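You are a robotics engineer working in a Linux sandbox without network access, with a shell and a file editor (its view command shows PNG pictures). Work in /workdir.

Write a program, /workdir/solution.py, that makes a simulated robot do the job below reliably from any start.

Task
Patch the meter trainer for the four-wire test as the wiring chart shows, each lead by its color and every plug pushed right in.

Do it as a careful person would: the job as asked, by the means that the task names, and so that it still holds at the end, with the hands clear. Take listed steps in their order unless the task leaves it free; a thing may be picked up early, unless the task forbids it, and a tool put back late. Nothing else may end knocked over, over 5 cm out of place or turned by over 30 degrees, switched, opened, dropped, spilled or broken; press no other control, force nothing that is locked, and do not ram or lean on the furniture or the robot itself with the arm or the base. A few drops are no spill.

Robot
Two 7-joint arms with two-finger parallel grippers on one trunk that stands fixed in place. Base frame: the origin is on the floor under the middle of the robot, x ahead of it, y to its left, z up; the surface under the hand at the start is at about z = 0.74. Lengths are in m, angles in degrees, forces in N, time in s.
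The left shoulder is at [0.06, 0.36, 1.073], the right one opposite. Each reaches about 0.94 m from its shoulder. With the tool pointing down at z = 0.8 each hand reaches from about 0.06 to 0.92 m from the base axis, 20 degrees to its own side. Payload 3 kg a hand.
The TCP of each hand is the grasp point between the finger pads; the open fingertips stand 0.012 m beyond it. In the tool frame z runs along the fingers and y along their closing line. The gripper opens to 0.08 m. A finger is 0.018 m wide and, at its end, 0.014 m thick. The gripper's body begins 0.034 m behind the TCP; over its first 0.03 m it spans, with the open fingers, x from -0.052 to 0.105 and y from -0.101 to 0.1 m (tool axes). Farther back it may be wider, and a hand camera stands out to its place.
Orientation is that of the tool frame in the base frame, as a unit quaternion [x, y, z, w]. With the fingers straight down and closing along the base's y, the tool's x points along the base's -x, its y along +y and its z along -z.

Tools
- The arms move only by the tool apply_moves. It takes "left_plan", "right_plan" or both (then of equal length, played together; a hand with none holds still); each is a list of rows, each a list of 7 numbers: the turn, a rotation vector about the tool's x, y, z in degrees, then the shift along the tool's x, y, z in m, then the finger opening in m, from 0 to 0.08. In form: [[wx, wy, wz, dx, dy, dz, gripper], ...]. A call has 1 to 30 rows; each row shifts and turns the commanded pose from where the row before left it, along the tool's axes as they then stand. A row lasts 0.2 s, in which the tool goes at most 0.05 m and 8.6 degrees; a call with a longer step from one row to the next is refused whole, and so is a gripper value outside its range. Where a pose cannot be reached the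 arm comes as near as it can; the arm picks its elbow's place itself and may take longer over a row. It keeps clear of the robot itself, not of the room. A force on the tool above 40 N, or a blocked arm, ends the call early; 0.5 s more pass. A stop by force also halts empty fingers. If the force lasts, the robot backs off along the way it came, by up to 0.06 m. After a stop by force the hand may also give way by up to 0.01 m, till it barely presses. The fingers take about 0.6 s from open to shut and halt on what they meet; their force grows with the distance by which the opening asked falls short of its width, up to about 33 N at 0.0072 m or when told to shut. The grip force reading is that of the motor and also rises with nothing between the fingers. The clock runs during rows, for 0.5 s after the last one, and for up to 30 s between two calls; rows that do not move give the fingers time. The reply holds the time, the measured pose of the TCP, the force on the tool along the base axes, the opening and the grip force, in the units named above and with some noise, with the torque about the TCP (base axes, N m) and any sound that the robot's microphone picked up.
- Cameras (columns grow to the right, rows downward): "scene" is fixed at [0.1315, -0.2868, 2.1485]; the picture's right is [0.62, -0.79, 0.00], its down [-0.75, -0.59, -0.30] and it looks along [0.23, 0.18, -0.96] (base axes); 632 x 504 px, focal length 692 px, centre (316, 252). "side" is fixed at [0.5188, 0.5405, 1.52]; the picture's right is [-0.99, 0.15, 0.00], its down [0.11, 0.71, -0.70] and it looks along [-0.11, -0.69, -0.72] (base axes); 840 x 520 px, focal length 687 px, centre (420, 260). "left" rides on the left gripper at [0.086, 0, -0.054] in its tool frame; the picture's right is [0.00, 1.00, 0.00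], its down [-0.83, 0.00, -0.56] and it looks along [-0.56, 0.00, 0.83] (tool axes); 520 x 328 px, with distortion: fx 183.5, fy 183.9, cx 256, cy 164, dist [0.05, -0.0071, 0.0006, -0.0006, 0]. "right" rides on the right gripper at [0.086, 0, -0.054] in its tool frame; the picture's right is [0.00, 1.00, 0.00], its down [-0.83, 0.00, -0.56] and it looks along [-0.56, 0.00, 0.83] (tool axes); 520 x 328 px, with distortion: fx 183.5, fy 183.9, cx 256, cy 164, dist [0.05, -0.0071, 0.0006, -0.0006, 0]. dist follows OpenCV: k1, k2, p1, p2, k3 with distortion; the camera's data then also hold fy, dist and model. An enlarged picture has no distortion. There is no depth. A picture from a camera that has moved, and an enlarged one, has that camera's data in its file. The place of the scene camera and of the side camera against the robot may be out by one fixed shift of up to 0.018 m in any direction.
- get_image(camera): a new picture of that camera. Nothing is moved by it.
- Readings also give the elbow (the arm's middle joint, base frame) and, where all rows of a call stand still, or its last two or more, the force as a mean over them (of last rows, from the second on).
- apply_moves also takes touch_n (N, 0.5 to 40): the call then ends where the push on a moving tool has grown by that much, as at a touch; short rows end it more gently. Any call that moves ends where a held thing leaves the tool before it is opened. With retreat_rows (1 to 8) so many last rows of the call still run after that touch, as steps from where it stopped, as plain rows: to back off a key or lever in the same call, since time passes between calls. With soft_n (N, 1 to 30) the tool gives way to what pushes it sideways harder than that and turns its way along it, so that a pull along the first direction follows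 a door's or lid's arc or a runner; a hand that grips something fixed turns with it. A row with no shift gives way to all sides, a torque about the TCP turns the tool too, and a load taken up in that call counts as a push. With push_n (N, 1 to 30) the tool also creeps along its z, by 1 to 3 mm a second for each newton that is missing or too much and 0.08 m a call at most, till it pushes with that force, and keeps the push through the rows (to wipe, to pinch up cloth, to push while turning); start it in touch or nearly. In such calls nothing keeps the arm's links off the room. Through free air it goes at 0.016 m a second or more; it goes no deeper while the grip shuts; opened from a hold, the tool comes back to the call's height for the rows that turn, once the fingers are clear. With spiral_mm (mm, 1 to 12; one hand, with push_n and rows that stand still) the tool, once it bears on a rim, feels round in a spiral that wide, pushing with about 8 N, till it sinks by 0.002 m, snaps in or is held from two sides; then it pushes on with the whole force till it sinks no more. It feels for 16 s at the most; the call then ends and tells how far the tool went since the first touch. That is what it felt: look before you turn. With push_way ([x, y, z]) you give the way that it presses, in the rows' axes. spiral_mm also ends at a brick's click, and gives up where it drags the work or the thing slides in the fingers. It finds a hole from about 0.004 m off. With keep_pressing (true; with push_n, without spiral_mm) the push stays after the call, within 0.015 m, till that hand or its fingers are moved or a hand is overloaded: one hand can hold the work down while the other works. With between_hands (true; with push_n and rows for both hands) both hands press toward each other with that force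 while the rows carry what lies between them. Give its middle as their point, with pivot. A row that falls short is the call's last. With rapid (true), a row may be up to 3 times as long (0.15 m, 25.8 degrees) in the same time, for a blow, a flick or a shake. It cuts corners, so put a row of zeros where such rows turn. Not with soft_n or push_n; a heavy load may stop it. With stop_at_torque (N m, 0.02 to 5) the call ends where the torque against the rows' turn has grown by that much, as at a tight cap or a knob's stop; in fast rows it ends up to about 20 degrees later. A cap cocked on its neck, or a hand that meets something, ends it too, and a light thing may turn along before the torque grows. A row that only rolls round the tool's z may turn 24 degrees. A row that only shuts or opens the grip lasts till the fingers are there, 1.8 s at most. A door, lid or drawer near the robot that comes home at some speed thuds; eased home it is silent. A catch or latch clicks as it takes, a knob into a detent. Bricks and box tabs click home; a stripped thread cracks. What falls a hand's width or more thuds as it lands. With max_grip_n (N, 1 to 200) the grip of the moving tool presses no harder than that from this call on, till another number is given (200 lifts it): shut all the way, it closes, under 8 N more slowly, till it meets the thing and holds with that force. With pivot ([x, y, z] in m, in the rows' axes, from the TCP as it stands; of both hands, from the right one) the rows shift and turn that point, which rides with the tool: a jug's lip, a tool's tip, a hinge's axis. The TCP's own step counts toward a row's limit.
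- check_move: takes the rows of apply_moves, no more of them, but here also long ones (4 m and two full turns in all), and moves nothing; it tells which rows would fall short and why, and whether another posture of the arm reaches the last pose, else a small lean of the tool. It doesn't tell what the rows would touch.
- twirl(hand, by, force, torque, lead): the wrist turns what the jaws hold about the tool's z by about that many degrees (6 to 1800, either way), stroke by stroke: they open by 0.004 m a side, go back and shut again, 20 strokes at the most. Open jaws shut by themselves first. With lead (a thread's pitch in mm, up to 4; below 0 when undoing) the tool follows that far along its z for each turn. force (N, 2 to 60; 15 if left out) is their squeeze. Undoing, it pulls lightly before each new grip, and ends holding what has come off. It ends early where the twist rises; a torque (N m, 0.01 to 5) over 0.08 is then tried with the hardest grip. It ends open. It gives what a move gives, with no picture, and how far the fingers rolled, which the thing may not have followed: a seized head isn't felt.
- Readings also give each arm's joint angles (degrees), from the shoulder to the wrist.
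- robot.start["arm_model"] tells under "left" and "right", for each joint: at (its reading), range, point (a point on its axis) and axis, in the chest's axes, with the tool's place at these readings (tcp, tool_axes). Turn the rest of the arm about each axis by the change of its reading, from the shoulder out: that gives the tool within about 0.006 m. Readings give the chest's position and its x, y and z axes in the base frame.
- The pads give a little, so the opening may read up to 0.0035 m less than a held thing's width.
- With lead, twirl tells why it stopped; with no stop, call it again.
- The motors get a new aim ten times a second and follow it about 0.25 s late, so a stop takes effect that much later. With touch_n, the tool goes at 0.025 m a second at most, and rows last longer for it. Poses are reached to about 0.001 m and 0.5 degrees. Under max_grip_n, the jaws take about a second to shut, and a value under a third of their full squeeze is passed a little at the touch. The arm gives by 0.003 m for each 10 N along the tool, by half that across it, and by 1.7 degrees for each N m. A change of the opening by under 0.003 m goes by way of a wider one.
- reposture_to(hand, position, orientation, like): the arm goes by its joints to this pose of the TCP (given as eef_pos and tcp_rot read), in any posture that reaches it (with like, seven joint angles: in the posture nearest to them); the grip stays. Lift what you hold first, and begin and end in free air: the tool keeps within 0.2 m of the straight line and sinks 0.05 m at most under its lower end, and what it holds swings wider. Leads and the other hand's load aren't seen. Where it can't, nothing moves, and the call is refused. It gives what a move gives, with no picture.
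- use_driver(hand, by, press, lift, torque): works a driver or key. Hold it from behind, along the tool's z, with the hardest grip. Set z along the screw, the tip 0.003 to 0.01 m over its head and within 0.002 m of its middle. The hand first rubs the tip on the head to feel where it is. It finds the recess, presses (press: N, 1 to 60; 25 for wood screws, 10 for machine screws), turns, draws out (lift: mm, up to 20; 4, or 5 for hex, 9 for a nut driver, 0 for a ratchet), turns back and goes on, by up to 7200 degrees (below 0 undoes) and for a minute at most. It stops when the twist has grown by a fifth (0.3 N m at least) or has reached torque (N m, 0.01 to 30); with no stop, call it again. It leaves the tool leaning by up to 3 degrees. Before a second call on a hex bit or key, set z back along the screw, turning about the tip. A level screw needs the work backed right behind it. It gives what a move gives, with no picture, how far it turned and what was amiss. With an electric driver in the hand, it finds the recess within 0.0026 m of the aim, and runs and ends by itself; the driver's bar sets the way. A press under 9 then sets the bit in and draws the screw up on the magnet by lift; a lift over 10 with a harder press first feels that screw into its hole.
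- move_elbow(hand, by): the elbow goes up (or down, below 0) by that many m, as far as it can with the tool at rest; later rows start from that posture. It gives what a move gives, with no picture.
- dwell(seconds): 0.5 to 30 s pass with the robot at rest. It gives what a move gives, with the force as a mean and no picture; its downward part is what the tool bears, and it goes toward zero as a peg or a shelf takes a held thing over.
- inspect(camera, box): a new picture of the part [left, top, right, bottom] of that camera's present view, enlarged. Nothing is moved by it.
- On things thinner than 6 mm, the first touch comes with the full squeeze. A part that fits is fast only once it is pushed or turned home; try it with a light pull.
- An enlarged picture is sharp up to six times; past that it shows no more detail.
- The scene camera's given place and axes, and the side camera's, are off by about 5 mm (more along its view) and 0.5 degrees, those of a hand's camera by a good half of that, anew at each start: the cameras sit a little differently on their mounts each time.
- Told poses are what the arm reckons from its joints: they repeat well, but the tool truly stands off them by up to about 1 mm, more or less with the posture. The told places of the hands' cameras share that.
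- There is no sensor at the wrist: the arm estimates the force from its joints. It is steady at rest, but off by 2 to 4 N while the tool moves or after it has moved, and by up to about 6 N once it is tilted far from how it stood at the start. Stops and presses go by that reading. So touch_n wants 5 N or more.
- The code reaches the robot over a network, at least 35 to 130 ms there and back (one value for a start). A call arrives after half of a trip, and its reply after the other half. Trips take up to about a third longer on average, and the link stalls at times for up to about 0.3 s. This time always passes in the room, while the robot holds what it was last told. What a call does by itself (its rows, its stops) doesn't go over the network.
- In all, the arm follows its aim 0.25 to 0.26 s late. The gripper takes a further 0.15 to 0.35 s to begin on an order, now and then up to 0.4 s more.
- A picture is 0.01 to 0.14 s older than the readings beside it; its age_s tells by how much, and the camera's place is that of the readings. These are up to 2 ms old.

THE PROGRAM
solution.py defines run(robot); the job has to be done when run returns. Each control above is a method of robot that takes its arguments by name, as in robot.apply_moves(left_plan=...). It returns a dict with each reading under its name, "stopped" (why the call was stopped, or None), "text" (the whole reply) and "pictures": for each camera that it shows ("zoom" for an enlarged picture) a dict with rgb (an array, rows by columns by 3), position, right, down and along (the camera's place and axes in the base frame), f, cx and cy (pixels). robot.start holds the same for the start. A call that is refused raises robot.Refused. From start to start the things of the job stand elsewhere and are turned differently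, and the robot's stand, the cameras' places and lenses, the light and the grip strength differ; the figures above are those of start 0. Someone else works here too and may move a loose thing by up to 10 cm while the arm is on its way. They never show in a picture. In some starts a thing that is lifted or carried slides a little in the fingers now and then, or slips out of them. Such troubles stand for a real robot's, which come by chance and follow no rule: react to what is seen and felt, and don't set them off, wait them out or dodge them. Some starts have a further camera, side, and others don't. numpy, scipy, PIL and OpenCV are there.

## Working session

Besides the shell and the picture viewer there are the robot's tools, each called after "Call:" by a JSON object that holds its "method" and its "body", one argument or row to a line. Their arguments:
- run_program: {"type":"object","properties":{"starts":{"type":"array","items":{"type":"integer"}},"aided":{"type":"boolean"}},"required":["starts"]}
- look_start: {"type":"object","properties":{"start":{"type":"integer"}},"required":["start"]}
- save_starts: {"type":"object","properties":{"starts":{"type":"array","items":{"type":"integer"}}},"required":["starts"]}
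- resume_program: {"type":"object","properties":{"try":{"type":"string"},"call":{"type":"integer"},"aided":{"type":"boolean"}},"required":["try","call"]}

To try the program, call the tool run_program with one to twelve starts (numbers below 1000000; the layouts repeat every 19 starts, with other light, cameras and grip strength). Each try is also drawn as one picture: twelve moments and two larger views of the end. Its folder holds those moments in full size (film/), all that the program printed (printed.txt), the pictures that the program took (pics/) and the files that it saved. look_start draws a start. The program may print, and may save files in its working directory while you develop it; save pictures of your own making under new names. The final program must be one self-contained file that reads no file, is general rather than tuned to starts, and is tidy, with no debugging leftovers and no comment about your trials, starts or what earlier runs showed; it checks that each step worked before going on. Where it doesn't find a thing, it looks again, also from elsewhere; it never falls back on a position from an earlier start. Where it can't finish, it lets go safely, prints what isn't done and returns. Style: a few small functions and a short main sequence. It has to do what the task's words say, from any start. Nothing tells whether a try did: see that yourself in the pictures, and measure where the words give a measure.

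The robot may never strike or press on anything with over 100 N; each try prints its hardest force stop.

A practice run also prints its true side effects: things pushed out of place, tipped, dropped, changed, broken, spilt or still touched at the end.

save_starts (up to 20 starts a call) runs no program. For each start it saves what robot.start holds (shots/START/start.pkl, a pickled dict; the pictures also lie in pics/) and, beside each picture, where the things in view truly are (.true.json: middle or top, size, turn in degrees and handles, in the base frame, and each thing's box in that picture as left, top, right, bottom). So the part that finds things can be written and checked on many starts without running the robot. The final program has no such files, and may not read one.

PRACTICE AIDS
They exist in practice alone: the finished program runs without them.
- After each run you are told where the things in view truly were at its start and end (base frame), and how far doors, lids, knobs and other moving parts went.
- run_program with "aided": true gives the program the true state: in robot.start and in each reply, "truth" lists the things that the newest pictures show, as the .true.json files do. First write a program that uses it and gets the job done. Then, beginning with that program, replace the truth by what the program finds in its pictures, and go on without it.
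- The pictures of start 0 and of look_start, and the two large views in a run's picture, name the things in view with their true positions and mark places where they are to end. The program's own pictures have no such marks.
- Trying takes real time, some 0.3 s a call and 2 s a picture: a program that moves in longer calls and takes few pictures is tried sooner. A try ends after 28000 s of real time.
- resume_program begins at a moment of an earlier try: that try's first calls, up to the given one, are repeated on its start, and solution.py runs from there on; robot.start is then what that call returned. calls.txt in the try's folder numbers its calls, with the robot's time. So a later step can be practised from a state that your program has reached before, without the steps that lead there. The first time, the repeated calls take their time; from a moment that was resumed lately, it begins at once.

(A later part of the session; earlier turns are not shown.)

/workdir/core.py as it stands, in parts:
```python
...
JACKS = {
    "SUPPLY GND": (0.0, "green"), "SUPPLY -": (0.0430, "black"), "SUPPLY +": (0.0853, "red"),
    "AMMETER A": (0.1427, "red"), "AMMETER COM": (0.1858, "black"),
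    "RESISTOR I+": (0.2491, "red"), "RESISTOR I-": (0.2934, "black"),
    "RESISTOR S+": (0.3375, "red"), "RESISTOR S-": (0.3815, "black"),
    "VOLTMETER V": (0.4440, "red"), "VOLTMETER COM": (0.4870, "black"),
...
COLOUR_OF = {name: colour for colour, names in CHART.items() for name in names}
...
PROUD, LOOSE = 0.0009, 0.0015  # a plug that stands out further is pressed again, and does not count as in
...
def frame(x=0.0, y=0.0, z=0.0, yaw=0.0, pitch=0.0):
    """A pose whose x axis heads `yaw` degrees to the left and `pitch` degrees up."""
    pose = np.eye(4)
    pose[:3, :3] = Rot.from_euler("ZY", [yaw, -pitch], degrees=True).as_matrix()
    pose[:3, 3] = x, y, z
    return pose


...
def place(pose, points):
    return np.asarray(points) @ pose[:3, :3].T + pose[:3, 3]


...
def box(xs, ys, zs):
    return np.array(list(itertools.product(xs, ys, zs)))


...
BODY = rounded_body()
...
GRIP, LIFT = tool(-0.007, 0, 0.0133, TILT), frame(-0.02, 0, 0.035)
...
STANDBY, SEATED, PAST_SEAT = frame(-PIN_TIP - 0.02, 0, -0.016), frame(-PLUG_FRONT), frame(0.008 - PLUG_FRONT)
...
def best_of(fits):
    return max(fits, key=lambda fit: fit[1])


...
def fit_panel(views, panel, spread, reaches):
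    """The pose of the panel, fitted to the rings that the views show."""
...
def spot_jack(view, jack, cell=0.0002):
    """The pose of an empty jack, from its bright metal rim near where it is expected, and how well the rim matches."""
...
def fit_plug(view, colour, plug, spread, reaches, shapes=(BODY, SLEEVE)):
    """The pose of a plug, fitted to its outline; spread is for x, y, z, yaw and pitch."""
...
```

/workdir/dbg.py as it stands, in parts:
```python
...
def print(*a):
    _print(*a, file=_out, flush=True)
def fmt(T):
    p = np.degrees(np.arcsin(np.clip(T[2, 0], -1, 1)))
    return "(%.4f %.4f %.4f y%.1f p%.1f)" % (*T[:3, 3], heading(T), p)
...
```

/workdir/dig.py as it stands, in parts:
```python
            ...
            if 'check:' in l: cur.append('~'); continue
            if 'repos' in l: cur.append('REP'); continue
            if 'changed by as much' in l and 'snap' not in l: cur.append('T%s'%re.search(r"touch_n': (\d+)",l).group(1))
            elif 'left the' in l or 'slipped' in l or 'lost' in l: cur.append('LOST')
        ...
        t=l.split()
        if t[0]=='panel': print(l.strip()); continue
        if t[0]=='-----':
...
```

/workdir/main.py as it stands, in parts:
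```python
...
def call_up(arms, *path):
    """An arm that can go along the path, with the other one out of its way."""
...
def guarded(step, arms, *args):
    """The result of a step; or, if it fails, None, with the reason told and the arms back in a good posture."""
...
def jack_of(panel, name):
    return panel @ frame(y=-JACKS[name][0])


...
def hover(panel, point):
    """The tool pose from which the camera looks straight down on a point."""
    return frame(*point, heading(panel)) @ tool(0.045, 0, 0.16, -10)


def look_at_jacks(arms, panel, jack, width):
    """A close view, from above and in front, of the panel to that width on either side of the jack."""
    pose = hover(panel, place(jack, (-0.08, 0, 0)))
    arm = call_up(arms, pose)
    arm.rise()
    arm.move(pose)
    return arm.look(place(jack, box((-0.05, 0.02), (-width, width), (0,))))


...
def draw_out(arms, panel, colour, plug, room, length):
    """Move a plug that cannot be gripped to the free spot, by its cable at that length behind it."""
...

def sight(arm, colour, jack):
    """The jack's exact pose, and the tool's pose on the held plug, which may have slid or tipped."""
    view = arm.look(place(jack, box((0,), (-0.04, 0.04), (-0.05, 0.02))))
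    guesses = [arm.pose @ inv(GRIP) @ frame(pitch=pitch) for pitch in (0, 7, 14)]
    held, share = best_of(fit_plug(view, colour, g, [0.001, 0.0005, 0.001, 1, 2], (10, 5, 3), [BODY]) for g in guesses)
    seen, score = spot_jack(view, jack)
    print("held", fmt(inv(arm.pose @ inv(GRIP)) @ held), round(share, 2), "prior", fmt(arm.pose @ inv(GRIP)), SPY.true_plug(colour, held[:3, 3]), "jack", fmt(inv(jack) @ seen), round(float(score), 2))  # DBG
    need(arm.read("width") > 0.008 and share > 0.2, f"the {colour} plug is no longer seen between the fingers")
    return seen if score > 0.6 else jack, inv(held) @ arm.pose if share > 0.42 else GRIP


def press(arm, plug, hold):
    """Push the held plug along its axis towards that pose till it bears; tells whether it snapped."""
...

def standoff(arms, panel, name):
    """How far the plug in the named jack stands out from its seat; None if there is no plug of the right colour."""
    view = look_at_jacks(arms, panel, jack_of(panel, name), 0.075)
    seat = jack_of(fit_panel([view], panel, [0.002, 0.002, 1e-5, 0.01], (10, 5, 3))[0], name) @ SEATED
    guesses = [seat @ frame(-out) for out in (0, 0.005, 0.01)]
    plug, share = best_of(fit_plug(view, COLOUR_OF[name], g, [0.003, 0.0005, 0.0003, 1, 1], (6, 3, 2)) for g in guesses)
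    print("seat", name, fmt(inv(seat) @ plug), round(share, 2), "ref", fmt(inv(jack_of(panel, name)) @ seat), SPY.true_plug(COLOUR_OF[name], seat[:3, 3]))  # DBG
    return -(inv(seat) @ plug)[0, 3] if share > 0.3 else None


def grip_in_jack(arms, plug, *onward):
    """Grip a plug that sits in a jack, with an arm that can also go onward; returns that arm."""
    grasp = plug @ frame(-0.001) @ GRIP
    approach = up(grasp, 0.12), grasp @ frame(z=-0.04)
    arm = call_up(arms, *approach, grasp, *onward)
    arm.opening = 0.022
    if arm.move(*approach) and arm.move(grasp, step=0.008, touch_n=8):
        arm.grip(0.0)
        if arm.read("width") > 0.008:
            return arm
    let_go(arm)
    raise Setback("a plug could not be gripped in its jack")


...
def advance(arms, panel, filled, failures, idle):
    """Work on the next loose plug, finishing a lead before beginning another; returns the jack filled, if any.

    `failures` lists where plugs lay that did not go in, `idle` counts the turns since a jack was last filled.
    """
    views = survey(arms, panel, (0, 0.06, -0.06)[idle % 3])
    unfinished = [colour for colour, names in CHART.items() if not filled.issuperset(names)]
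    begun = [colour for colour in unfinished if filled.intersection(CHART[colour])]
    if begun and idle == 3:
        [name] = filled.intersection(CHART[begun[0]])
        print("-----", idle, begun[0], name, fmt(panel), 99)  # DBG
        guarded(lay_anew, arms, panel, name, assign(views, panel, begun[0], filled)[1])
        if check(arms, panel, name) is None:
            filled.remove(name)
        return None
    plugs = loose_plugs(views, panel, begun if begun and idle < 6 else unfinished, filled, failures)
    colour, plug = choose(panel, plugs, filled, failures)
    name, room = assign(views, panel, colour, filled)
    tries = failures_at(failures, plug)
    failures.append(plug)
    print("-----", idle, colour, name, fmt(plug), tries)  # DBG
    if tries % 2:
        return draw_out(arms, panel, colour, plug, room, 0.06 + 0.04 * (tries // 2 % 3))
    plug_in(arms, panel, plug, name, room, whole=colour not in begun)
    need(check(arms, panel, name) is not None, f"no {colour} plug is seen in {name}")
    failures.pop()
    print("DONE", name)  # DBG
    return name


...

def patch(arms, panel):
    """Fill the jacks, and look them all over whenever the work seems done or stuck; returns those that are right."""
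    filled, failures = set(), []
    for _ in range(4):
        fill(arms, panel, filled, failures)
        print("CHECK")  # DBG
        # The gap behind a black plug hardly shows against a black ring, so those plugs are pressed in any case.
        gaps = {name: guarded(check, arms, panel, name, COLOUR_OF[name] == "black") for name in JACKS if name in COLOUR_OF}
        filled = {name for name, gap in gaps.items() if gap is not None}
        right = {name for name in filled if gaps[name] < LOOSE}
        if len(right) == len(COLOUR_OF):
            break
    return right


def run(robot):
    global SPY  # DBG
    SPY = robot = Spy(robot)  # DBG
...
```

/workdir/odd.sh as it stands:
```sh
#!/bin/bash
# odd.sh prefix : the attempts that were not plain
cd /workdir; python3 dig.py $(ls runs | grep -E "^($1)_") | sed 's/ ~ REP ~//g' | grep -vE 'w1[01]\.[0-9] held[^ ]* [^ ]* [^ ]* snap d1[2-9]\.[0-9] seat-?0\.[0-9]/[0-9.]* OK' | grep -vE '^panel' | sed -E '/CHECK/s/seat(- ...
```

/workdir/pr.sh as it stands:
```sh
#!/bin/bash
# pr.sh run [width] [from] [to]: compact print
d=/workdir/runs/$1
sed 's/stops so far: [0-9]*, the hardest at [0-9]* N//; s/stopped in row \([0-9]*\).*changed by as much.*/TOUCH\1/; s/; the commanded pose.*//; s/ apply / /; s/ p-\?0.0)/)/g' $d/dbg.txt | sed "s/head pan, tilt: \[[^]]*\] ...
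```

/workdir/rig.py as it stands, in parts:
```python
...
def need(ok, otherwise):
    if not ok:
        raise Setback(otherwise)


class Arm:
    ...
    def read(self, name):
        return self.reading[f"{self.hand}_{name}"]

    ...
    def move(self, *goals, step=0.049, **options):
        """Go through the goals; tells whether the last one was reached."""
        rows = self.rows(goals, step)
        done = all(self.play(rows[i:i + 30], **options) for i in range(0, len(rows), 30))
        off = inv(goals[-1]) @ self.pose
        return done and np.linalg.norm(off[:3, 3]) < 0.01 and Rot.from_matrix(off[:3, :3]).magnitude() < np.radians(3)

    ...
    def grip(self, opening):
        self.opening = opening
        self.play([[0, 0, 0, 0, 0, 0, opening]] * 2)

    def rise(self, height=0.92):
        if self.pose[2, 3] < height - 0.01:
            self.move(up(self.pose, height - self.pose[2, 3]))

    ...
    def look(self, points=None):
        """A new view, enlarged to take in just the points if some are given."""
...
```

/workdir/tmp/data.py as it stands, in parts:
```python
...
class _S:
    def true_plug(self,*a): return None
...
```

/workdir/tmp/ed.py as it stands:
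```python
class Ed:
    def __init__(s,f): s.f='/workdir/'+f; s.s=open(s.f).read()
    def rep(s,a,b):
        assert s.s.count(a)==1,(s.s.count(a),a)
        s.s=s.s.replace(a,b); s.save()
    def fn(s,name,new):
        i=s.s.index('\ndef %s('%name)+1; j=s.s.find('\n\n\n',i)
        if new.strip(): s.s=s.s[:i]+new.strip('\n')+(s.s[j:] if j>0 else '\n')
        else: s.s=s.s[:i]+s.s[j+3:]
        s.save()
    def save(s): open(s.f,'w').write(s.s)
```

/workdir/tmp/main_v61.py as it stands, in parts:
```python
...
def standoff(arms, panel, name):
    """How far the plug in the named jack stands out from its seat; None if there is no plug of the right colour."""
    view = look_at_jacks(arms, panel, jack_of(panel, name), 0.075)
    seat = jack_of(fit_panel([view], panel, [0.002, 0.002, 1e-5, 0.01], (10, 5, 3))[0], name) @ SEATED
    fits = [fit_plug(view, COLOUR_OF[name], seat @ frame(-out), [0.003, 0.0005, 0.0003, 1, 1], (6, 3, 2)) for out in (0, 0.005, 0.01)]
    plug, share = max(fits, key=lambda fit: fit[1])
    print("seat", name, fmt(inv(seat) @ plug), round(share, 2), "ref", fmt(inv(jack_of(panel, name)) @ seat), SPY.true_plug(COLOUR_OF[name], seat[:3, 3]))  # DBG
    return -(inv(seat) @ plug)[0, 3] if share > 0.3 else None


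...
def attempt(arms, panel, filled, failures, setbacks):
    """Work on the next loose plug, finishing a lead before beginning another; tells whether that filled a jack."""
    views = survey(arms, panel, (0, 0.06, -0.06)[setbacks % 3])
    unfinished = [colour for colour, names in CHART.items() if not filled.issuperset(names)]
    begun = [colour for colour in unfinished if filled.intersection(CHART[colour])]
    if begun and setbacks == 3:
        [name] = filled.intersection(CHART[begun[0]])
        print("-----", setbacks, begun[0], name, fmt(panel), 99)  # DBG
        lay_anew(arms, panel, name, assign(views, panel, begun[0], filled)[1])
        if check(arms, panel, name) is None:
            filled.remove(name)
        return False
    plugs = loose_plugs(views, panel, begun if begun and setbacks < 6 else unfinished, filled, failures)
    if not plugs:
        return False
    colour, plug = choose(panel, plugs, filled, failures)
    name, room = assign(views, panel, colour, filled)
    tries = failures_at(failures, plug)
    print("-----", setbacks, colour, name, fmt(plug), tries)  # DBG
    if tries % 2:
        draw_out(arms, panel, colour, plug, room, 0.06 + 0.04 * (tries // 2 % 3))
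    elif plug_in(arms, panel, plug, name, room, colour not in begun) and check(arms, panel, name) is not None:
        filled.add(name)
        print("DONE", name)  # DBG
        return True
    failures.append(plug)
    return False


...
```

```bash
cd /workdir && PYTHONPATH=tmp python3 - <<'E'
from ed import Ed
m=Ed('main.py')
m.fn('look_at_jacks','''
def look_at_jacks(arms, panel, jack, width, aside=0.0):
    """A close view, from above and in front, of the panel to that width on either side of the jack."""
    pose = hover(panel, place(jack, (-0.08, aside, 0)))
    arm = call_up(arms, pose)
    arm.rise()
    arm.move(pose)
    return arm.look(place(jack, box((-0.05, 0.02), (-width, width), (0,))))
''')
m.fn('sight','''
def sight(arm, colour, jack):
    """The jack's exact pose, and the tool's pose on the held plug, which may have slid or tipped."""
    view = arm.look(place(jack, box((0,), (-0.04, 0.04), (-0.05, 0.02))))
    tcp = view.told @ arm.mount
    guesses = [tcp @ inv(GRIP) @ frame(pitch=pitch) for pitch in (0, 7, 14)]
    held, share = best_of(fit_plug(view, colour, g, [0.001, 0.0005, 0.001, 1, 2], (10, 5, 3), [BODY]) for g in guesses)
    seen, score = spot_jack(view, jack)
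    print("held", fmt(inv(tcp @ inv(GRIP)) @ held), round(share, 2), "prior", fmt(tcp @ inv(GRIP)), SPY.true_plug(colour, held[:3, 3]), "jack", fmt(inv(jack) @ seen), round(float(score), 2))  # DBG
    need(arm.read("width") > 0.008 and share > 0.2, f"the {colour} plug is no longer seen between the fingers")
    return seen if score > 0.6 else jack, inv(held) @ tcp if share > 0.42 else GRIP
''')
m.fn('standoff','''
def standoff(arms, panel, name):
    """How far the plug in the named jack stands out from its seat; None if there is no plug of the right colour."""
    for aside in (0.0, 0.03):
        view = look_at_jacks(arms, panel, jack_of(panel, name), 0.075, aside)
        seat = jack_of(fit_panel([view], panel, [0.002, 0.002, 1e-5, 0.01], (10, 5, 3))[0], name) @ SEATED
        plug, share = best_of(fit_plug(view, COLOUR_OF[name], seat @ frame(-out), [0.003, 0.0005, 0.0003, 1, 1], (6, 3, 2))
                              for out in (0, 0.005, 0.01))
        print("seat", name, fmt(inv(seat) @ plug), round(share, 2), "ref", fmt(inv(jack_of(panel, name)) @ seat), SPY.true_plug(COLOUR_OF[name], seat[:3, 3]))  # DBG
        if share > 0.3:
            return -(inv(seat) @ plug)[0, 3]
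    return None
''')
m.rep('''        plug, share = best_of(fit_plug(view, COLOUR_OF[name], seat @ frame(-out), [0.003, 0.0005, 0.0003, 1, 1], (6, 3, 2))
                              for out in (0, 0.005, 0.01))
''','''        fits = [fit_plug(view, COLOUR_OF[name], seat @ frame(-out), [0.003, 0.0005, 0.0003, 1, 1], (6, 3, 2))
                for out in (0, 0.005, 0.01)]
        plug, share = best_of(fits)
''')
m.rep('''    if arm.move(*approach) and arm.move(grasp, step=0.008, touch_n=8):
        arm.grip(0.0)
''','''    if arm.move(*approach):
        arm.move(grasp, step=0.008, touch_n=8)
        arm.grip(0.0)
''')
m.fn('check','''
def check(arms, panel, name, last=False):
    """The standoff of the plug in the named jack, after pressing it home if need be; None if there is no such plug.

    The gap behind a black plug hardly shows against a black ring, so the last check presses such a plug in any case.
    """
    out = standoff(arms, panel, name)
    for doubt in (last and COLOUR_OF[name] == "black", False):
        if out is not None and (out > PROUD or doubt):
            guarded(press_home, arms, jack_of(panel, name), max(out, 0))
            out = standoff(arms, panel, name)
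    return out
''')
m.rep('''"""Work on the next loose plug, finishing a lead before beginning another; returns the jack filled, if any.''',
'''"""Work on the next loose plug, finishing a lead before beginning another; tells whether that filled a jack.''')
m.rep('''            filled.remove(name)
        return None''','''            filled.remove(name)
        return False''')
m.rep('''        return draw_out(arms, panel, colour, plug, room, 0.06 + 0.04 * (tries // 2 % 3))
''','''        draw_out(arms, panel, colour, plug, room, 0.06 + 0.04 * (tries // 2 % 3))
        return False
''')
m.rep('''    failures.pop()
    print("DONE", name)  # DBG
    return name''','''    failures.pop()
    filled.add(name)
    print("DONE", name)  # DBG
    return True''')
m.fn('fill','')
m.fn('patch','''
def patch(arms, panel):
    """Fill the jacks, and look them all over whenever the work seems done or stuck; returns those that are right."""
    filled, failures = set(), []
    for _ in range(4):
        idle = 0
        for _ in range(30):
            if len(filled) < len(COLOUR_OF) and idle < 8:
                idle = 0 if guarded(advance, arms, panel, filled, failures, idle) else idle + 1
        print("CHECK")  # DBG
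        gaps = {name: guarded(check, arms, panel, name, True) for name in JACKS if name in COLOUR_OF}
        filled = {name for name, gap in gaps.items() if gap is not None}
        right = {name for name in filled if gaps[name] < LOOSE}
        if len(right) == len(COLOUR_OF):
            break
    return right
''')
E
python3 - <<'E'
import re
s=open('/workdir/dig.py').read()
s=s.replace("        if t[0]=='panel'","        if t[0]=='calib': continue\n        if t[0]=='Setback:': (cur.append('<'+l[9:].strip()+'>') if cur is not None else print(l.strip())); continue\n        if t[0]=='panel'")
s=s.replace("if 'repos' in l: cur.append('REP'); continue","if 'repos' in l: cur.append('REP'); continue\n            if ' move_ ' in l: cur.append('EL'); continue")
s=s.replace("[:230]","[:330]")
open('/workdir/dig.py','w').write(s)
E
sed -i 's/cut -c1-200/cut -c1-330/' odd.sh
./build.sh; cat core.py rig.py main.py | grep -v '# DBG' | awk 'length>120{print FNR": "length": "$0}' | head
```

```text
(no output)
```

Call:
{"method": "run_program", "body": {
  "starts": [114,115,120,126,146,150],
  "aided": true
}}

```text
start 114: the program ran to its end; ended at 509 s after 344 calls; force stops 0; side effects: none; picture: runs/030_start114/film.png
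truly, at the start (base frame, m): black patch lead middle [0.296, -0.057, 0.742]; black banana plug middle [0.411, -0.001, 0.746], turned -78.0 degrees; black banana plug middle [0.424, -0.059, 0.746], turned -78.0 degrees; red patch lead middle [0.319, -0.266, 0.744]; red banana plug middle [0.433, -0.222, 0.746], turned -86.0 degrees; red banana plug middle [0.45, -0.276, 0.746], turned -81.0 degrees; yellow patch lead middle [0.32, 0.078, 0.742]; yellow banana plug middle [0.436, 0.131, 0.746], turned -79.0 degrees; yellow banana plug middle [0.447, 0.072, 0.746], turned -79.0 degrees; blue patch lead middle [0.422, -0.488, 0.742]; blue banana plug middle [0.519, -0.405, 0.746], turned -63.0 degrees; blue banana plug middle [0.546, -0.459, 0.746], turned -63.0 degrees; green patch lead middle [0.369, -0.175, 0.744]; green banana plug middle [0.479, -0.108, 0.746], turned -70.0 degrees; green banana plug middle [0.495, -0.165, 0.746], turned -77.0 degrees
truly, at the end (base frame, m): black patch lead middle [0.454, -0.048, 0.761]; black banana plug middle [0.552, -0.171, 0.78], turned 94.0 degrees; black banana plug middle [0.552, 0.078, 0.78], turned -91.0 degrees; red patch lead middle [0.434, 0.008, 0.754]; red banana plug middle [0.552, 0.036, 0.78], turned -90.0 degrees; red banana plug middle [0.552, -0.021, 0.78], turned -90.0 degrees; yellow patch lead middle [0.44, -0.105, 0.756]; yellow banana plug middle [0.552, -0.127, 0.78], turned -90.0 degrees; yellow banana plug middle [0.552, -0.064, 0.78], turned -90.0 degrees; blue patch lead middle [0.434, -0.26, 0.755]; blue banana plug middle [0.552, -0.215, 0.78], turned -90.0 degrees; blue banana plug middle [0.552, -0.321, 0.78], turned -90.0 degrees; green patch lead middle [0.434, -0.305, 0.759]; green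 banana plug middle [0.552, -0.364, 0.78], turned 90.0 degrees; green banana plug middle [0.552, -0.259, 0.78], turned 90.0 degrees; feeder deck middle [0.63, 0.595, 0.759], turned -90.0 degrees

start 115: the program ran to its end; ended at 534 s after 352 calls; force stops 0; side effects: none; picture: runs/030_start115/film.png
truly, at the start (base frame, m): black patch lead middle [0.442, 0.007, 0.742]; black banana plug middle [0.561, 0.054, 0.746], turned -82.0 degrees; black banana plug middle [0.569, -0.006, 0.746], turned -82.0 degrees; red patch lead middle [0.408, -0.132, 0.743]; red banana plug middle [0.527, -0.179, 0.746], turned -126.0 degrees; red banana plug middle [0.492, -0.227, 0.746], turned -126.0 degrees; yellow patch lead middle [0.441, 0.216, 0.742]; yellow banana plug middle [0.558, 0.166, 0.746], turned -127.0 degrees; yellow banana plug middle [0.522, 0.118, 0.746], turned -127.0 degrees; blue patch lead middle [0.435, -0.284, 0.742]; blue banana plug middle [0.561, -0.265, 0.746], turned -95.0 degrees; blue banana plug middle [0.556, -0.324, 0.746], turned -95.0 degrees; green patch lead middle [0.379, -0.073, 0.743]; green banana plug middle [0.505, -0.05, 0.746], turned -93.0 degrees; green banana plug middle [0.501, -0.11, 0.746], turned -94.0 degrees; wiring chart middle [0.905, -0.049, 0.921], turned -79.0 degrees
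truly, at the end (base frame, m): black patch lead middle [0.504, 0.007, 0.76]; black banana plug middle [0.602, -0.121, 0.78], turned -89.0 degrees; black banana plug middle [0.602, 0.128, 0.78], turned -75.0 degrees; red patch lead middle [0.489, 0.071, 0.756]; red banana plug middle [0.602, 0.029, 0.78], turned -90.0 degrees; red banana plug middle [0.602, 0.086, 0.78], turned -90.0 degrees; yellow patch lead middle [0.486, -0.023, 0.756]; yellow banana plug middle [0.602, -0.014, 0.78], turned -90.0 degrees; yellow banana plug middle [0.602, -0.077, 0.78], turned -90.0 degrees; blue patch lead middle [0.484, -0.216, 0.754]; blue banana plug middle [0.602, -0.165, 0.78], turned -90.0 degrees; blue banana plug middle [0.602, -0.271, 0.78], turned -90.0 degrees; green patch lead middle [0.494, -0.259, 0.761]; green banana plug middle [0.602, -0.314, 0.78], turned 26.0 degrees; green banana plug middle [0.602, -0.209, 0.78], turned -90.0 degrees; feeder deck middle [0.68, 0.645, 0.759], turned -90.0 degrees

start 120: the program ran to its end; ended at 681 s after 435 calls; force stops 0; side effects: none; picture: runs/030_start120/film.png
truly, at the start (base frame, m): black patch lead middle [0.343, -0.025, 0.744]; black banana plug middle [0.444, 0.06, 0.746], turned -66.0 degrees; black banana plug middle [0.463, 0.001, 0.746], turned -60.0 degrees; red patch lead middle [0.359, -0.268, 0.743]; red banana plug middle [0.467, -0.193, 0.746], turned -64.0 degrees; red banana plug middle [0.478, -0.246, 0.746], turned -67.0 degrees; yellow patch lead middle [0.368, 0.216, 0.742]; yellow banana plug middle [0.493, 0.241, 0.746], turned -93.0 degrees; yellow banana plug middle [0.49, 0.181, 0.746], turned -93.0 degrees; blue patch lead middle [0.37, -0.344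, 0.743]; blue banana plug middle [0.494, -0.322, 0.746], turned -90.0 degrees; blue banana plug middle [0.493, -0.38, 0.746], turned -92.0 degrees; green patch lead middle [0.348, -0.092, 0.742]; green banana plug middle [0.473, -0.079, 0.746], turned -91.0 degrees; green banana plug middle [0.468, -0.138, 0.746], turned -98.0 degrees; wiring chart middle [0.829, -0.075, 0.921], turned -95.0 degrees
truly, at the end (base frame, m): black patch lead middle [0.449, -0.003, 0.763]; black banana plug middle [0.552, -0.121, 0.78], turned -89.0 degrees; black banana plug middle [0.552, 0.128, 0.78], turned -87.0 degrees; red patch lead middle [0.438, 0.048, 0.761]; red banana plug middle [0.552, 0.029, 0.78], turned -90.0 degrees; red banana plug middle [0.552, 0.086, 0.78], turned -90.0 degrees; yellow patch lead middle [0.443, -0.035, 0.771]; yellow banana plug middle [0.552, -0.077, 0.78], turned -90.0 degrees; yellow banana plug middle [0.552, -0.014, 0.78], turned -90.0 degrees; blue patch lead middle [0.434, -0.215, 0.755]; blue banana plug middle [0.552, -0.165, 0.78], turned 82.0 degrees; blue banana plug middle [0.552, -0.271, 0.78], turned -90.0 degrees; green patch lead middle [0.435, -0.251, 0.756]; green banana plug middle [0.552, -0.209, 0.78], turned -90.0 degrees; green banana plug middle [0.552, -0.314, 0.78], turned -90.0 degrees; feeder deck middle [0.63, 0.645, 0.759], turned -90.0 degrees

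start 126: the program ran to its end; ended at 487 s after 318 calls; force stops 0; side effects: none; picture: runs/030_start126/film.png
truly, at the start (base frame, m): black patch lead middle [0.311, 0.004, 0.743]; black banana plug middle [0.422, 0.066, 0.746], turned -74.0 degrees; black banana plug middle [0.438, 0.009, 0.746], turned -76.0 degrees; red patch lead middle [0.327, -0.176, 0.742]; red banana plug middle [0.454, -0.187, 0.746], turned -109.0 degrees; red banana plug middle [0.435, -0.243, 0.746], turned -109.0 degrees; yellow patch lead middle [0.327, 0.219, 0.742]; yellow banana plug middle [0.454, 0.232, 0.746], turned -98.0 degrees; yellow banana plug middle [0.446, 0.172, 0.746], turned -98.0 degrees; blue patch lead middle [0.342, -0.267, 0.742]; blue banana plug middle [0.467, -0.289, 0.746], turned -114.0 degrees; blue banana plug middle [0.443, -0.344, 0.746], turned -114.0 degrees; green patch lead middle [0.374, -0.052, 0.743]; green banana plug middle [0.502, -0.056, 0.746], turned -104.0 degrees; green banana plug middle [0.486, -0.113, 0.746], turned -105.0 degrees; wiring chart middle [0.841, -0.019, 0.921], turned -101.0 degrees
truly, at the end (base frame, m): black patch lead middle [0.449, 0.002, 0.754]; black banana plug middle [0.552, 0.128, 0.78], turned -90.0 degrees; black banana plug middle [0.552, -0.121, 0.78], turned -90.0 degrees; red patch lead middle [0.438, 0.06, 0.76]; red banana plug middle [0.552, 0.029, 0.78], turned 93.0 degrees; red banana plug middle [0.552, 0.086, 0.78], turned -90.0 degrees; yellow patch lead middle [0.44, -0.057, 0.758]; yellow banana plug middle [0.552, -0.077, 0.78], turned -90.0 degrees; yellow banana plug middle [0.552, -0.014, 0.78], turned 9.0 degrees; blue patch lead middle [0.435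, -0.228, 0.754]; blue banana plug middle [0.552, -0.165, 0.78], turned -90.0 degrees; blue banana plug middle [0.552, -0.271, 0.78], turned -90.0 degrees; green patch lead middle [0.444, -0.26, 0.76]; green banana plug middle [0.552, -0.209, 0.78], turned 90.0 degrees; green banana plug middle [0.552, -0.314, 0.78], turned 72.0 degrees; feeder deck middle [0.63, 0.645, 0.759], turned -90.0 degrees

start 146: the program ran to its end; ended at 542 s after 366 calls; force stops 1, the hardest at 40 N; side effects: none; picture: runs/030_start146/film.png
truly, at the start (base frame, m): black patch lead middle [0.413, 0.003, 0.742]; black banana plug middle [0.534, 0.042, 0.746], turned -85.0 degrees; black banana plug middle [0.538, -0.017, 0.746], turned -85.0 degrees; red patch lead middle [0.394, -0.246, 0.742]; red banana plug middle [0.508, -0.188, 0.746], turned -77.0 degrees; red banana plug middle [0.522, -0.247, 0.746], turned -77.0 degrees; yellow patch lead middle [0.431, 0.187, 0.742]; yellow banana plug middle [0.559, 0.182, 0.746], turned -106.0 degrees; yellow banana plug middle [0.542, 0.124, 0.746], turned -106.0 degrees; blue patch lead middle [0.407, -0.355, 0.742]; blue banana plug middle [0.528, -0.316, 0.746], turned -86.0 degrees; blue banana plug middle [0.533, -0.376, 0.746], turned -86.0 degrees; green patch lead middle [0.371, -0.106, 0.742]; green banana plug middle [0.495, -0.077, 0.746], turned -90.0 degrees; green banana plug middle [0.495, -0.137, 0.746], turned -90.0 degrees
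truly, at the end (base frame, m): black patch lead middle [0.498, -0.048, 0.756]; black banana plug middle [0.602, 0.079, 0.78], turned -91.0 degrees; black banana plug middle [0.602, -0.171, 0.78], turned -90.0 degrees; red patch lead middle [0.488, -0.003, 0.758]; red banana plug middle [0.602, -0.021, 0.78], turned -90.0 degrees; red banana plug middle [0.602, 0.036, 0.78], turned -90.0 degrees; yellow patch lead middle [0.488, -0.095, 0.761]; yellow banana plug middle [0.602, -0.127, 0.78], turned -90.0 degrees; yellow banana plug middle [0.602, -0.064, 0.78], turned -136.0 degrees; blue patch lead middle [0.485, -0.279, 0.755]; blue banana plug middle [0.602, -0.215, 0.78], turned -90.0 degrees; blue banana plug middle [0.602, -0.321, 0.78], turned -90.0 degrees; green patch lead middle [0.484, -0.302, 0.756]; green banana plug middle [0.602, -0.259, 0.78], turned -64.0 degrees; green banana plug middle [0.602, -0.364, 0.779], turned -90.0 degrees; feeder deck middle [0.68, 0.595, 0.759], turned -90.0 degrees

start 150: the program ran to its end; ended at 614 s after 379 calls; force stops 0; side effects: none; picture: runs/030_start150/film.png
truly, at the start (base frame, m): black patch lead middle [0.439, 0.181, 0.742]; black banana plug middle [0.561, 0.146, 0.746], turned -119.0 degrees; black banana plug middle [0.531, 0.094, 0.746], turned -119.0 degrees; red patch lead middle [0.377, -0.17, 0.742]; red banana plug middle [0.483, -0.099, 0.746], turned -70.0 degrees; red banana plug middle [0.504, -0.156, 0.746], turned -70.0 degrees; yellow patch lead middle [0.342, 0.226, 0.743]; yellow banana plug middle [0.468, 0.228, 0.746], turned -104.0 degrees; yellow banana plug middle [0.458, 0.17, 0.746], turned -105.0 degrees; blue patch lead middle [0.439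, -0.257, 0.742]; blue banana plug middle [0.557, -0.209, 0.746], turned -82.0 degrees; blue banana plug middle [0.566, -0.269, 0.746], turned -82.0 degrees; green patch lead middle [0.401, 0.043, 0.742]; green banana plug middle [0.521, 0.001, 0.746], turned -123.0 degrees; green banana plug middle [0.489, -0.049, 0.746], turned -123.0 degrees
truly, at the end (base frame, m): black patch lead middle [0.5, 0.047, 0.754]; black banana plug middle [0.602, 0.178, 0.78], turned -91.0 degrees; black banana plug middle [0.602, -0.071, 0.78], turned -90.0 degrees; red patch lead middle [0.488, 0.114, 0.757]; red banana plug middle [0.602, 0.079, 0.78], turned -90.0 degrees; red banana plug middle [0.602, 0.136, 0.78], turned -90.0 degrees; yellow patch lead middle [0.484, -0.012, 0.76]; yellow banana plug middle [0.602, -0.027, 0.78], turned 90.0 degrees; yellow banana plug middle [0.602, 0.036, 0.78], turned 90.0 degrees; blue patch lead middle [0.494, -0.17, 0.761]; blue banana plug middle [0.602, -0.221, 0.78], turned 142.0 degrees; blue banana plug middle [0.602, -0.115, 0.78], turned -90.0 degrees; green patch lead middle [0.487, -0.192, 0.758]; green banana plug middle [0.602, -0.159, 0.78], turned -174.0 degrees; green banana plug middle [0.602, -0.264, 0.78], turned -91.0 degrees; feeder deck middle [0.68, 0.695, 0.759], turned -90.0 degrees
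```

```bash
cd /workdir && ./odd.sh 030; grep -n "stopped" runs/030_start146/dbg.txt | grep -v "changed by as much" | cut -c1-400; grep -h calib runs/030*/dbg.txt | tr '\n' ' '
```

```text
== 030_start114
#39 red A (0) y-30.1 fit0.78 L0/0 w11.2 held[1.2 1.8 p0.6]0.44 T22 d1.3 STOP#54 d9.9 held[0.9 1.8 p0.5]0.46 T22 d0.9 STOP#59 d10.0 <the red plug does not go into AMMETER A.> REP
#287 CHECK 0.5 w11.1 T22 0.3 0.1 0.2 0.3 0.1 0.2 w11.1 T22 0.1 0.5 -0.3 0.5 -0.1
END 10
== 030_start115
#132 blu S+ (0) y10.1 fit0.77 L10/12 T8 <the blue plug could not be gripped cleanly.> REP
#149 blu S+ (1) y20.1 cable0.89/0.002 DRAW w2.3
#184 gre S- (0) y10.1 fit0.76 L0/4 <the green plug could not be gripped cleanly.> REP
#297 CHECK -0.2 w10.9 T22 -0.2 -0.1 0.2 -0.3 -0.3 0.1 w10.9 T22 -0.2 0.5 -0.2 0.4 -0.3
END 10
== 030_start120
#91 red A (0) y-70.0 fit0.76 L10/11 w11.3 held[0.9 1.0 p-1.5]0.54 snap d11.8 seat0.0/0.61 OK
#112 blu S+ (0) y-20.0 fit0.77 EL L0/0 w11.3 held[1.2 -0.1 p-1.9]0.48 snap d11.7 seat0.7/0.74 OK
#165 gre S- (0) y0.0 fit0.72 L-10/2 w11.5 LOST <the green plug was lost or held up on its way.> REP
#259 yel COM (0) y50.0 fit0.72 L-10/12 T8 <the yellow plug could not be gripped cleanly.> REP
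#275 yel COM (1) y60.0 cable1.0/0.007 DRAW w2.8
#290 yel COM (0) y0.0 fit0.78 L0/0 w11.5 held[0.1 1.4 p15.2]0.23 T22 d2.1 STOP#305 d9.8 held[0.1 1.5 p14.9]0.23 T22 d2.9 STOP#310 d9.9 <the yellow plug does not go into AMMETER COM.> REP
#319 yel I+ (99) y0.0 RELAY w11.3 held[1.5 0.3 p-1.1]0.5 snap d13.8 seat-0.3/0.75
#339 yel COM (0) y70.0 fit0.78 L10/5 w11.5 held[0.1 0.8 p-0.2]0.06 <the yellow plug is no longer seen between the fingers.> REP
#379 CHECK 0.7 w11.5 T22 0.2 0.1 0.3 -0.3 -0.2 2.7 w11.3 T22 0.1 0.7 -0.2 0.4 -0.1
END 10
== 030_start126
#38 bla - (0) y50.0 fit0.81 L0/0 w11.2 held[2.1 -1.0 p2.8]0.54 T22 d1.7 snap d13.9 seat0.2/0.54 OK
#259 CHECK ~ REP 0.3 w11.2 0.1 0.2 0.3 0.2 -0.1 0.4 w11.6 T22 0.1 0.4 -0.0 0.5 -0.0
END 10
== 030_start146
#89 red A (0) y-40.1 fit0.78 L10/7 T8 <the red plug could not be gripped cleanly.> REP
#106 red A (1) y-40.1 cable1.0/0.006 DRAW w2.2
#120 red A (0) y9.9 fit0.78 L0/0 w10.9 held[3.9 -0.1 p-4.3]0.83 snap d16.7 seat0.9/0.62 w11.1 T22 seat0.7/0.65 OK
#203 gre S- (0) y-0.1 fit0.79 L0/0 w11.1 STOP#215 <the green plug was lost or held up on its way.> REP
#247 gre COM (0) y-50.1 fit0.79 L0/0 w10.9 held[1.4 -0.3 p-5.7]0.44 T22 d1.2 snap d14.4 seat0.1/0.74 OK
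#293 yel COM (0) y39.9 fit0.7 L10/7 w10.9 held[0.5 0.4 p-0.9]0.38 snap d10.5 seat-0.1/0.68 OK
#312 CHECK -0.1 w11.1 0.1 0.4 0.5 0.5 -0.0 -0.6 w11.1 T22 0.4 0.4 -0.1 0.4 0.1
END 10
== 030_start150
#153 yel COM (0) y-10.1 fit0.78 L0/0 w11.2 <the yellow plug was lost or held up on its way.> REP
#222 gre S- (0) y-10.1 fit0.77 L-45/11 T8 <the green plug could not be gripped cleanly.> REP
#239 gre S- (0) y-30.1 fit0.78 L10/6 T8 <the green plug could not be gripped cleanly.> REP
#255 gre S- (1) y-30.1 cable0.86/0.001 DRAW w2.4
#325 CHECK 0.4 w11.0 T22 0.3 0.3 0.4 -0.1 0.2 0.2 w11.0 T22 0.2 0.6 -0.3 0.7 -0.4
END 10
215:   #215 t333 apply r [0.472, -0.0766, 0.9004] F[-0.9, 1.6, -2.6] w0.0111 J[-47, 46, 82, 135, -65, 55, 78]  stops so far: 1, the hardest at 40 N | stopped in row 10 (right hand): the force on the tool passed its limit at 40 N (the readings are from after the stop); the commanded pose is now the measured one
265:   #262 t420 apply r [0.5939, -0.3633, 0.7913] F[-3.4, 0.9, -1.1] w0.0109 J[79, 69, -66, 134, 129, 43, -76] {'push_n': 25, 'spiral_mm': 4} the right tool went since the first touch: [0.0138, -0.0001, -0.0013] | heard: snap | stops so far: 1, the hardest at 40 N | stopped in row 2 (right hand): it sank and bears again, or is held from two sides; the commanded pose is now the measured one
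calib 0.74 calib 0.75 calib 0.76 calib 0.73 calib 0.72 calib 0.75 calib 0.72 calib 0.73 calib 0.74 calib 0.77 calib 0.78 calib 0.74 
```

```bash
cd /workdir && J=1 ./pr.sh 030_start146 200 196 222; echo; J=1 ./pr.sh 030_start114 250 39 82; echo; J=1 ./pr.sh 030_start150 200 153 172
```

```text
   #196 t306 l [0.5955, -0.2151, 0.7935] F[-13.7, 2.5, 0.2] w0.0111 J[64, 60, -20, 78, -16, 28, 69] {'touch_n': 22} heard: snap
depth 16.3
   #197 t308 l [0.5955, -0.215, 0.7935] F[-0.4, -0.9, 0.0] w0.0221 J[64, 59, -20, 78, -16, 27, 69]  
   #198 t309 l [0.5812, -0.2141, 0.8289] F[-0.4, -0.8, 1.0] w0.0221 J[66, 54, -21, 84, -17, 28, 69]  
   #199 t310 l [0.5807, -0.2138, 0.92] F[-0.1, -0.7, 1.3] w0.0221 J[67, 44, -21, 86, -17, 34, 66]  
   #201 t312 l [0.5815, -0.215, 0.94] F[0.9, 1.2, 0.3] w0.0221 J[46, 67, -1, 31, 8, 90, 45]  
seat RESISTOR S+ (-0.0005 -0.0000 -0.0000 y-0.0 p-0.2) 0.73 ref (-0.0125 0.0009 0.0000 y0.0) ([0.602, -0.215, 0.78], 0.0, 90)
DONE RESISTOR S+
   #203 t314 l [0.4856, -0.0672, 1.0453] F[-0.2, -0.6, 1.6] w0.0221 J[40, 21, 0, 92, 14, 84, 37]  
loose yel1.31@-0/7/-10 yel1.30@-6/6/-20 gre1.31@20/12/-0 gre1.31@25/11/-0
----- 0 green RESISTOR S- (0.4966 -0.0758 0.7460 y-0.1) 0
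   #206 t318 l [0.4514, 0.5507, 1.0003] F[0.6, 0.0, 1.4] w0.0221 J[10, -17, -36, 145, -13, 50, -17]  
   #208 t322 r [0.545, -0.0755, 0.9076] F[-0.1, 1.3, 0.5] w0.0221 J[-32, 43, 68, 115, -39, 62, 56]  
plug green (0.4946 -0.0759 0.7453 y-0.1 p-1.0) 0.79 ([0.495, -0.076, 0.746], 0.0, 90)
landing [0/0]
   #210 t324 r [0.4864, -0.0738, 0.8049] F[-2.6, 2.7, -0.7] w0.0 J[-23, 38, 54, 136, -109, 39, 118]  
   #211 t326 r [0.4893, -0.0782, 0.7714] F[-1.6, 1.0, 0.0] w0.0 J[-27, 49, 56, 134, -116, 48, 118] {'touch_n': 10} 
   #212 t328 r [0.4893, -0.0781, 0.7714] F[-1.7, 1.6, 0.1] w0.0199 J[-26, 48, 56, 134, -116, 48, 118]  
   #213 t329 r [0.4875, -0.0764, 0.7596] F[-1.9, 0.5, 0.6] w0.0199 J[-28, 52, 57, 134, -119, 50, 119] {'touch_n': 8} 
   #214 t330 r [0.4874, -0.0764, 0.7596] F[-1.4, 0.5, 0.7] w0.0111 J[-28, 52, 57, 134, -119, 50, 119]  
   #215 t333 r [0.472, -0.0766, 0.9004] F[-0.9, 1.6, -2.6] w0.0111 J[-47, 46, 82, 135, -65, 55, 78]   | stopped in row 10 (right hand): the force on the tool passed its limit at 40 N (the readings are
   #216 t336 r [0.5249, -0.4018, 0.8] F[-1.3, 1.5, -1.1] w0.0111 J[-90, 59, 66, 144, -127, 37, 75]  
   #217 t339 r [0.5065, -0.4013, 0.7627] F[-0.1, 0.9, 0.8] w0.0111 J[-90, 64, 61, 144, -135, 38, 77] {'touch_n': 8} 
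   #218 t340 r [0.5065, -0.4014, 0.7623] F[-1.7, 1.6, 0.2] w0.0221 J[-90, 64, 61, 144, -135, 38, 77]  
   #219 t341 r [0.4865, -0.4019, 0.7963] F[-2.0, -0.1, -2.0] w0.0221 J[-96, 58, 66, 150, -131, 36, 77]  
   #220 t342 r [0.4859, -0.4017, 0.9202] F[-2.8, 0.9, 0.6] w0.0221 J[-115, 45, 92, 157, -101, 30, 62]  
Setback: the green plug was lost or held up on its way.
   #221 t344 r [0.4495, -0.2995, 1.0012] F[-1.6, 1.2, -0.1] w0.0221 J[-106, 46, 117, 149, -46, 64, 44]  
   #222 t348 repos r [0.4495, -0.3004, 1.0001] F[-1.3, 1.7, -1.2] w0.0221 J[-8, -22, 17, 152, 9, 49, 2] {'hand': 'right', 'position': [0.45, -0.3, 1.0], 'orientation': [0, 1, 0, 0], 'like': [-11.0, -1

   #39 t63 l [0.437, -0.0652, 1.0451] F[0.2, -0.6, 0.4] w0.022 J[46, 14, -3, 102, 15, 80, 39]  
loose red1.31@19/10/-30
----- 0 red AMMETER A (0.4678 -0.0650 0.7460 y-30.1) 0
   #43 t66 l [0.5116, -0.0662, 0.9054] F[1.6, -0.5, 2.2] w0.022 J[45, 28, -4, 104, 11, 57, 35]  
plug red (0.4702 -0.0672 0.7462 y-28.6 p-0.3) 0.78 ([0.469, -0.067, 0.748], -28.0, 82)
landing [0/0]
   #45 t68 l [0.4651, -0.0639, 0.8052] F[-0.3, 0.1, 0.8] w0.0 J[75, 36, -31, 133, -23, -14, 49]  
   #46 t70 l [0.464, -0.0634, 0.7716] F[2.6, -0.3, 0.4] w0.0 J[75, 42, -30, 131, -21, -17, 49] {'touch_n': 10} 
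   #47 t72 l [0.4639, -0.0634, 0.7716] F[2.3, -0.3, 0.4] w0.02 J[75, 42, -30, 131, -21, -17, 49]  
   #48 t73 l [0.464, -0.064, 0.7596] F[-0.5, -0.3, 2.0] w0.02 J[74, 44, -30, 130, -20, -18, 49] {'touch_n': 8} 
   #49 t74 l [0.464, -0.064, 0.7596] F[-0.4, -0.1, 1.7] w0.0112 J[75, 44, -30, 130, -20, -18, 49]  
   #50 t79 l [0.5125, -0.0201, 0.7765] F[-0.6, -1.8, 1.4] w0.0112 J[78, 43, -38, 126, -35, -3, 87]  
held (0.0012 -0.0002 0.0018 y0.2 p0.6) 0.44 prior (0.5199 -0.0203 0.7630 y-0.1 p0.2) ([0.519, -0.02, 0.765], 1.0, 84) jack (0.0000 -0.0010 0.0008 y-0.0) 0.9
   #52 t81 l [0.5257, -0.0206, 0.792] F[0.4, 0.8, 0.7] w0.0112 J[73, 39, -35, 125, -36, 0, 84] {'touch_n': 12} 
   #53 t82 l [0.5327, -0.0211, 0.7917] F[-1.2, -1.4, 0.9] w0.0112 J[71, 39, -33, 124, -35, 1, 82] {'touch_n': 22} TOUCH6
depth 1.3
   #54 t88 l [0.5414, -0.0211, 0.7951] F[-2.7, 0.1, 2.7] w0.0112 J[68, 39, -31, 123, -34, 2, 80] {'push_n': 25, 'spiral_mm': 4} the left tool went since the first touch: [0.0089, -0.0001, 0.0034] | stopped in row 2 (left hand): it sank and bears agai
depth 9.9
   #55 t89 l [0.5131, -0.0193, 0.7769] F[1.7, -0.2, 2.1] w0.0112 J[77, 42, -37, 126, -34, -2, 86]  
held (0.0009 -0.0002 0.0018 y0.1 p0.5) 0.46 prior (0.5202 -0.0192 0.7633 y-0.2 p-0.3) ([0.519, -0.019, 0.765], 0.0, 83) jack (0.0000 -0.0008 0.0010 y-0.0) 0.91
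   #57 t90 l [0.527, -0.0208, 0.7918] F[0.2, -0.5, 1.3] w0.0112 J[74, 40, -36, 125, -35, 0, 83] {'touch_n': 12} 
   #58 t92 l [0.5326, -0.021, 0.792] F[-2.1, -1.6, 2.4] w0.0112 J[71, 40, -34, 124, -34, 1, 82] {'touch_n': 22} TOUCH5
depth 0.9
   #59 t98 l [0.5419, -0.0209, 0.7951] F[-0.2, -2.0, 0.1] w0.0112 J[68, 39, -31, 123, -33, 3, 79] {'push_n': 25, 'spiral_mm': 4} the left tool went since the first touch: [0.0089, -0.0002, 0.0033] | stopped in row 2 (left hand): it sank and bears aga
depth 10.0
   #60 t99 l [0.5131, -0.0201, 0.7763] F[2.4, -0.8, 0.2] w0.0112 J[76, 42, -37, 126, -33, -2, 85]  
   #61 t101 l [0.5061, -0.013, 0.7996] F[-0.2, -1.6, 2.3] w0.0112 J[80, 38, -40, 130, -32, -1, 83]  
   #62 t103 l [0.4879, -0.0125, 0.7628] F[1.2, -1.9, 1.5] w0.0112 J[83, 45, -41, 130, -30, -6, 86] {'touch_n': 8} 
   #63 t104 l [0.4876, -0.0128, 0.7626] F[0.4, -1.0, 1.0] w0.0222 J[83, 45, -41, 130, -30, -6, 86]  
   #64 t105 l [0.4679, -0.0133, 0.7967] F[2.4, -0.3, -0.1] w0.0222 J[89, 38, -45, 135, -30, -4, 86]  
   #65 t106 l [0.4675, -0.013, 0.9196] F[1.7, -0.6, -0.4] w0.0222 J[96, 15, -53, 138, -39, 14, 82]  
Setback: the red plug does not go into AMMETER A.
   #66 t108 l [0.4501, 0.2987, 1.0019] F[0.7, -1.8, 0.3] w0.0222 J[72, -44, -62, 149, -43, 63, 42]  
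   #67 t110 repos l [0.4504, 0.2999, 0.9994] F[-0.3, -1.7, 1.2] w0.0222 J[21, -21, -12, 152, -6, 49, 13] {'hand': 'left', 'position': [0.45, 0.3, 1.0], 'orientation': [0, 1, 0, 0], 'like': [31.0, -16.7, 9.2, 133.2, 2.9, 63.3, 38.5]} 
   #68 t112 l [0.436, -0.0069, 1.0477] F[-0.6, 1.3, 2.9] w0.0222 J[35, 7, 4, 111, 14, 79, 35]  
loose red1.31@14/7/20
----- 1 red AMMETER A (0.4949 -0.0126 0.7460 y19.9) 0
   #72 t114 l [0.5403, -0.013, 0.9063] F[-1.1, -3.1, 1.2] w0.0222 J[36, 26, 0, 107, 8, 56, 32]  
plug red (0.4974 -0.0135 0.7461 y18.2 p-0.1) 0.79 ([0.496, -0.014, 0.746], 18.0, 90)
landing [0/0]
   #74 t117 l [0.4916, -0.015, 0.8047] F[0.8, -0.8, 2.2] w0.0 J[71, 32, -28, 126, -48, 18, 111]  
   #75 t119 l [0.4911, -0.0163, 0.7718] F[1.2, -0.7, 1.2] w0.0 J[77, 39, -33, 125, -38, 12, 106] {'touch_n': 10} 
   #76 t121 l [0.4912, -0.0162, 0.7719] F[1.0, -0.3, 1.6] w0.02 J[77, 39, -33, 125, -38, 12, 106]  
   #77 t122 l [0.4914, -0.0155, 0.7592] F[1.2, -0.5, 1.4] w0.02 J[80, 43, -36, 126, -31, 9, 102] {'touch_n': 8} 
   #78 t124 l [0.4909, -0.0156, 0.7593] F[0.7, -0.8, 1.9] w0.0111 J[80, 43, -37, 126, -31, 9, 102]  
   #79 t128 l [0.5112, -0.0205, 0.7772] F[0.7, -0.7, 1.4] w0.0111 J[78, 43, -38, 127, -30, -4, 83]  
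held (0.0024 -0.0001 -0.0003 y0.4 p1.4) 0.71 prior (0.5186 -0.0202 0.7637 y-0.5 p0.1) ([0.519, -0.02, 0.763], 0.0, 92) jack (0.0000 -0.0008 0.0012 y-0.0) 0.89
   #81 t129 l [0.5268, -0.0199, 0.7939] F[1.6, -0.2, 2.2] w0.0111 J[72, 38, -33, 125, -31, 2, 79] {'touch_n': 12} 
   #82 t131 l [0.5454, -0.0211, 0.794] F[-14.5, 4.6, 4.8] w0.0111 J[67, 39, -30, 122, -30, 2, 76] {'touch_n': 22} heard: snap
depth 15.0

   #153 t260 r [0.4855, -0.087, 1.0466] F[-0.7, 0.5, -0.1] w0.022 J[97, 18, -74, 112, 25, 86, 14]  
loose yel1.31@-0/15/-10 yel1.31@6/11/-0 gre1.31@22/9/-30 gre1.30@23/11/-10
----- 0 yellow AMMETER COM (0.4630 0.2249 0.7460 y-10.1) 0
   #157 t264 r [0.5068, 0.2254, 0.9068] F[-0.8, 1.3, 0.3] w0.022 J[78, 59, -47, 66, 47, 80, 32]  
plug yellow (0.4685 0.2271 0.7463 y-10.4) 0.78 ([0.468, 0.228, 0.746], -10.0, 90)
landing [0/0]
   #159 t266 r [0.4617, 0.2296, 0.8049] F[1.7, -2.0, 0.2] w0.0 J[109, 73, -60, 92, 44, 39, 55]  
   #160 t269 r [0.4619, 0.2278, 0.7724] F[1.7, -1.8, 1.1] w0.0 J[107, 76, -57, 90, 44, 37, 56] {'touch_n': 10} 
   #161 t270 r [0.4619, 0.2278, 0.7724] F[1.7, -1.8, 1.0] w0.02 J[107, 76, -57, 90, 44, 37, 56]  
   #162 t272 r [0.4616, 0.2278, 0.7586] F[2.1, -1.2, 1.3] w0.02 J[106, 77, -56, 89, 44, 36, 57] {'touch_n': 8} 
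   #163 t273 r [0.4616, 0.2278, 0.7587] F[2.3, -1.1, 1.3] w0.0112 J[106, 77, -56, 89, 44, 36, 57]  
   #164 t279 r [0.4493, 0.231, 1.2178] F[-0.1, 0.0, -1.4] w0.011 J[79, 46, -55, 41, 37, 105, 46]  
   #165 t281 r [0.4489, 0.2292, 1.2324] F[0.7, 0.7, -0.8] w0.011 J[69, 50, -49, 24, 39, 112, 50]  
   #166 t288 r [0.3085, 0.248, 0.9827] F[0.7, 1.1, 0.3] w0.011 J[107, 39, -54, 92, 42, 75, 43]  
   #167 t290 r [0.3513, 0.2855, 0.7808] F[1.0, -0.1, 0.9] w0.011 J[108, 66, -50, 89, 45, 43, 48]  
   #168 t294 r [0.4987, -0.0914, 0.7994] F[1.9, -1.9, 0.2] w0.011 J[68, 33, -22, 142, 44, -17, 7]  
   #169 t296 r [0.4779, -0.0926, 0.7621] F[2.0, -1.7, 2.4] w0.011 J[61, 37, -13, 142, 42, -23, 10] {'touch_n': 8} 
   #170 t298 r [0.4779, -0.0926, 0.7623] F[2.0, -1.4, 2.1] w0.022 J[61, 37, -13, 142, 42, -23, 10]  
   #171 t298 r [0.4574, -0.0927, 0.7965] F[2.2, -1.2, -0.7] w0.022 J[69, 31, -18, 147, 48, -20, 6]  
   #172 t300 r [0.4577, -0.092, 0.9206] F[1.3, -0.9, -0.6] w0.022 J[129, 32, -79, 151, 55, 8, 2]  
Setback: the yellow plug was lost or held up on its way.
```

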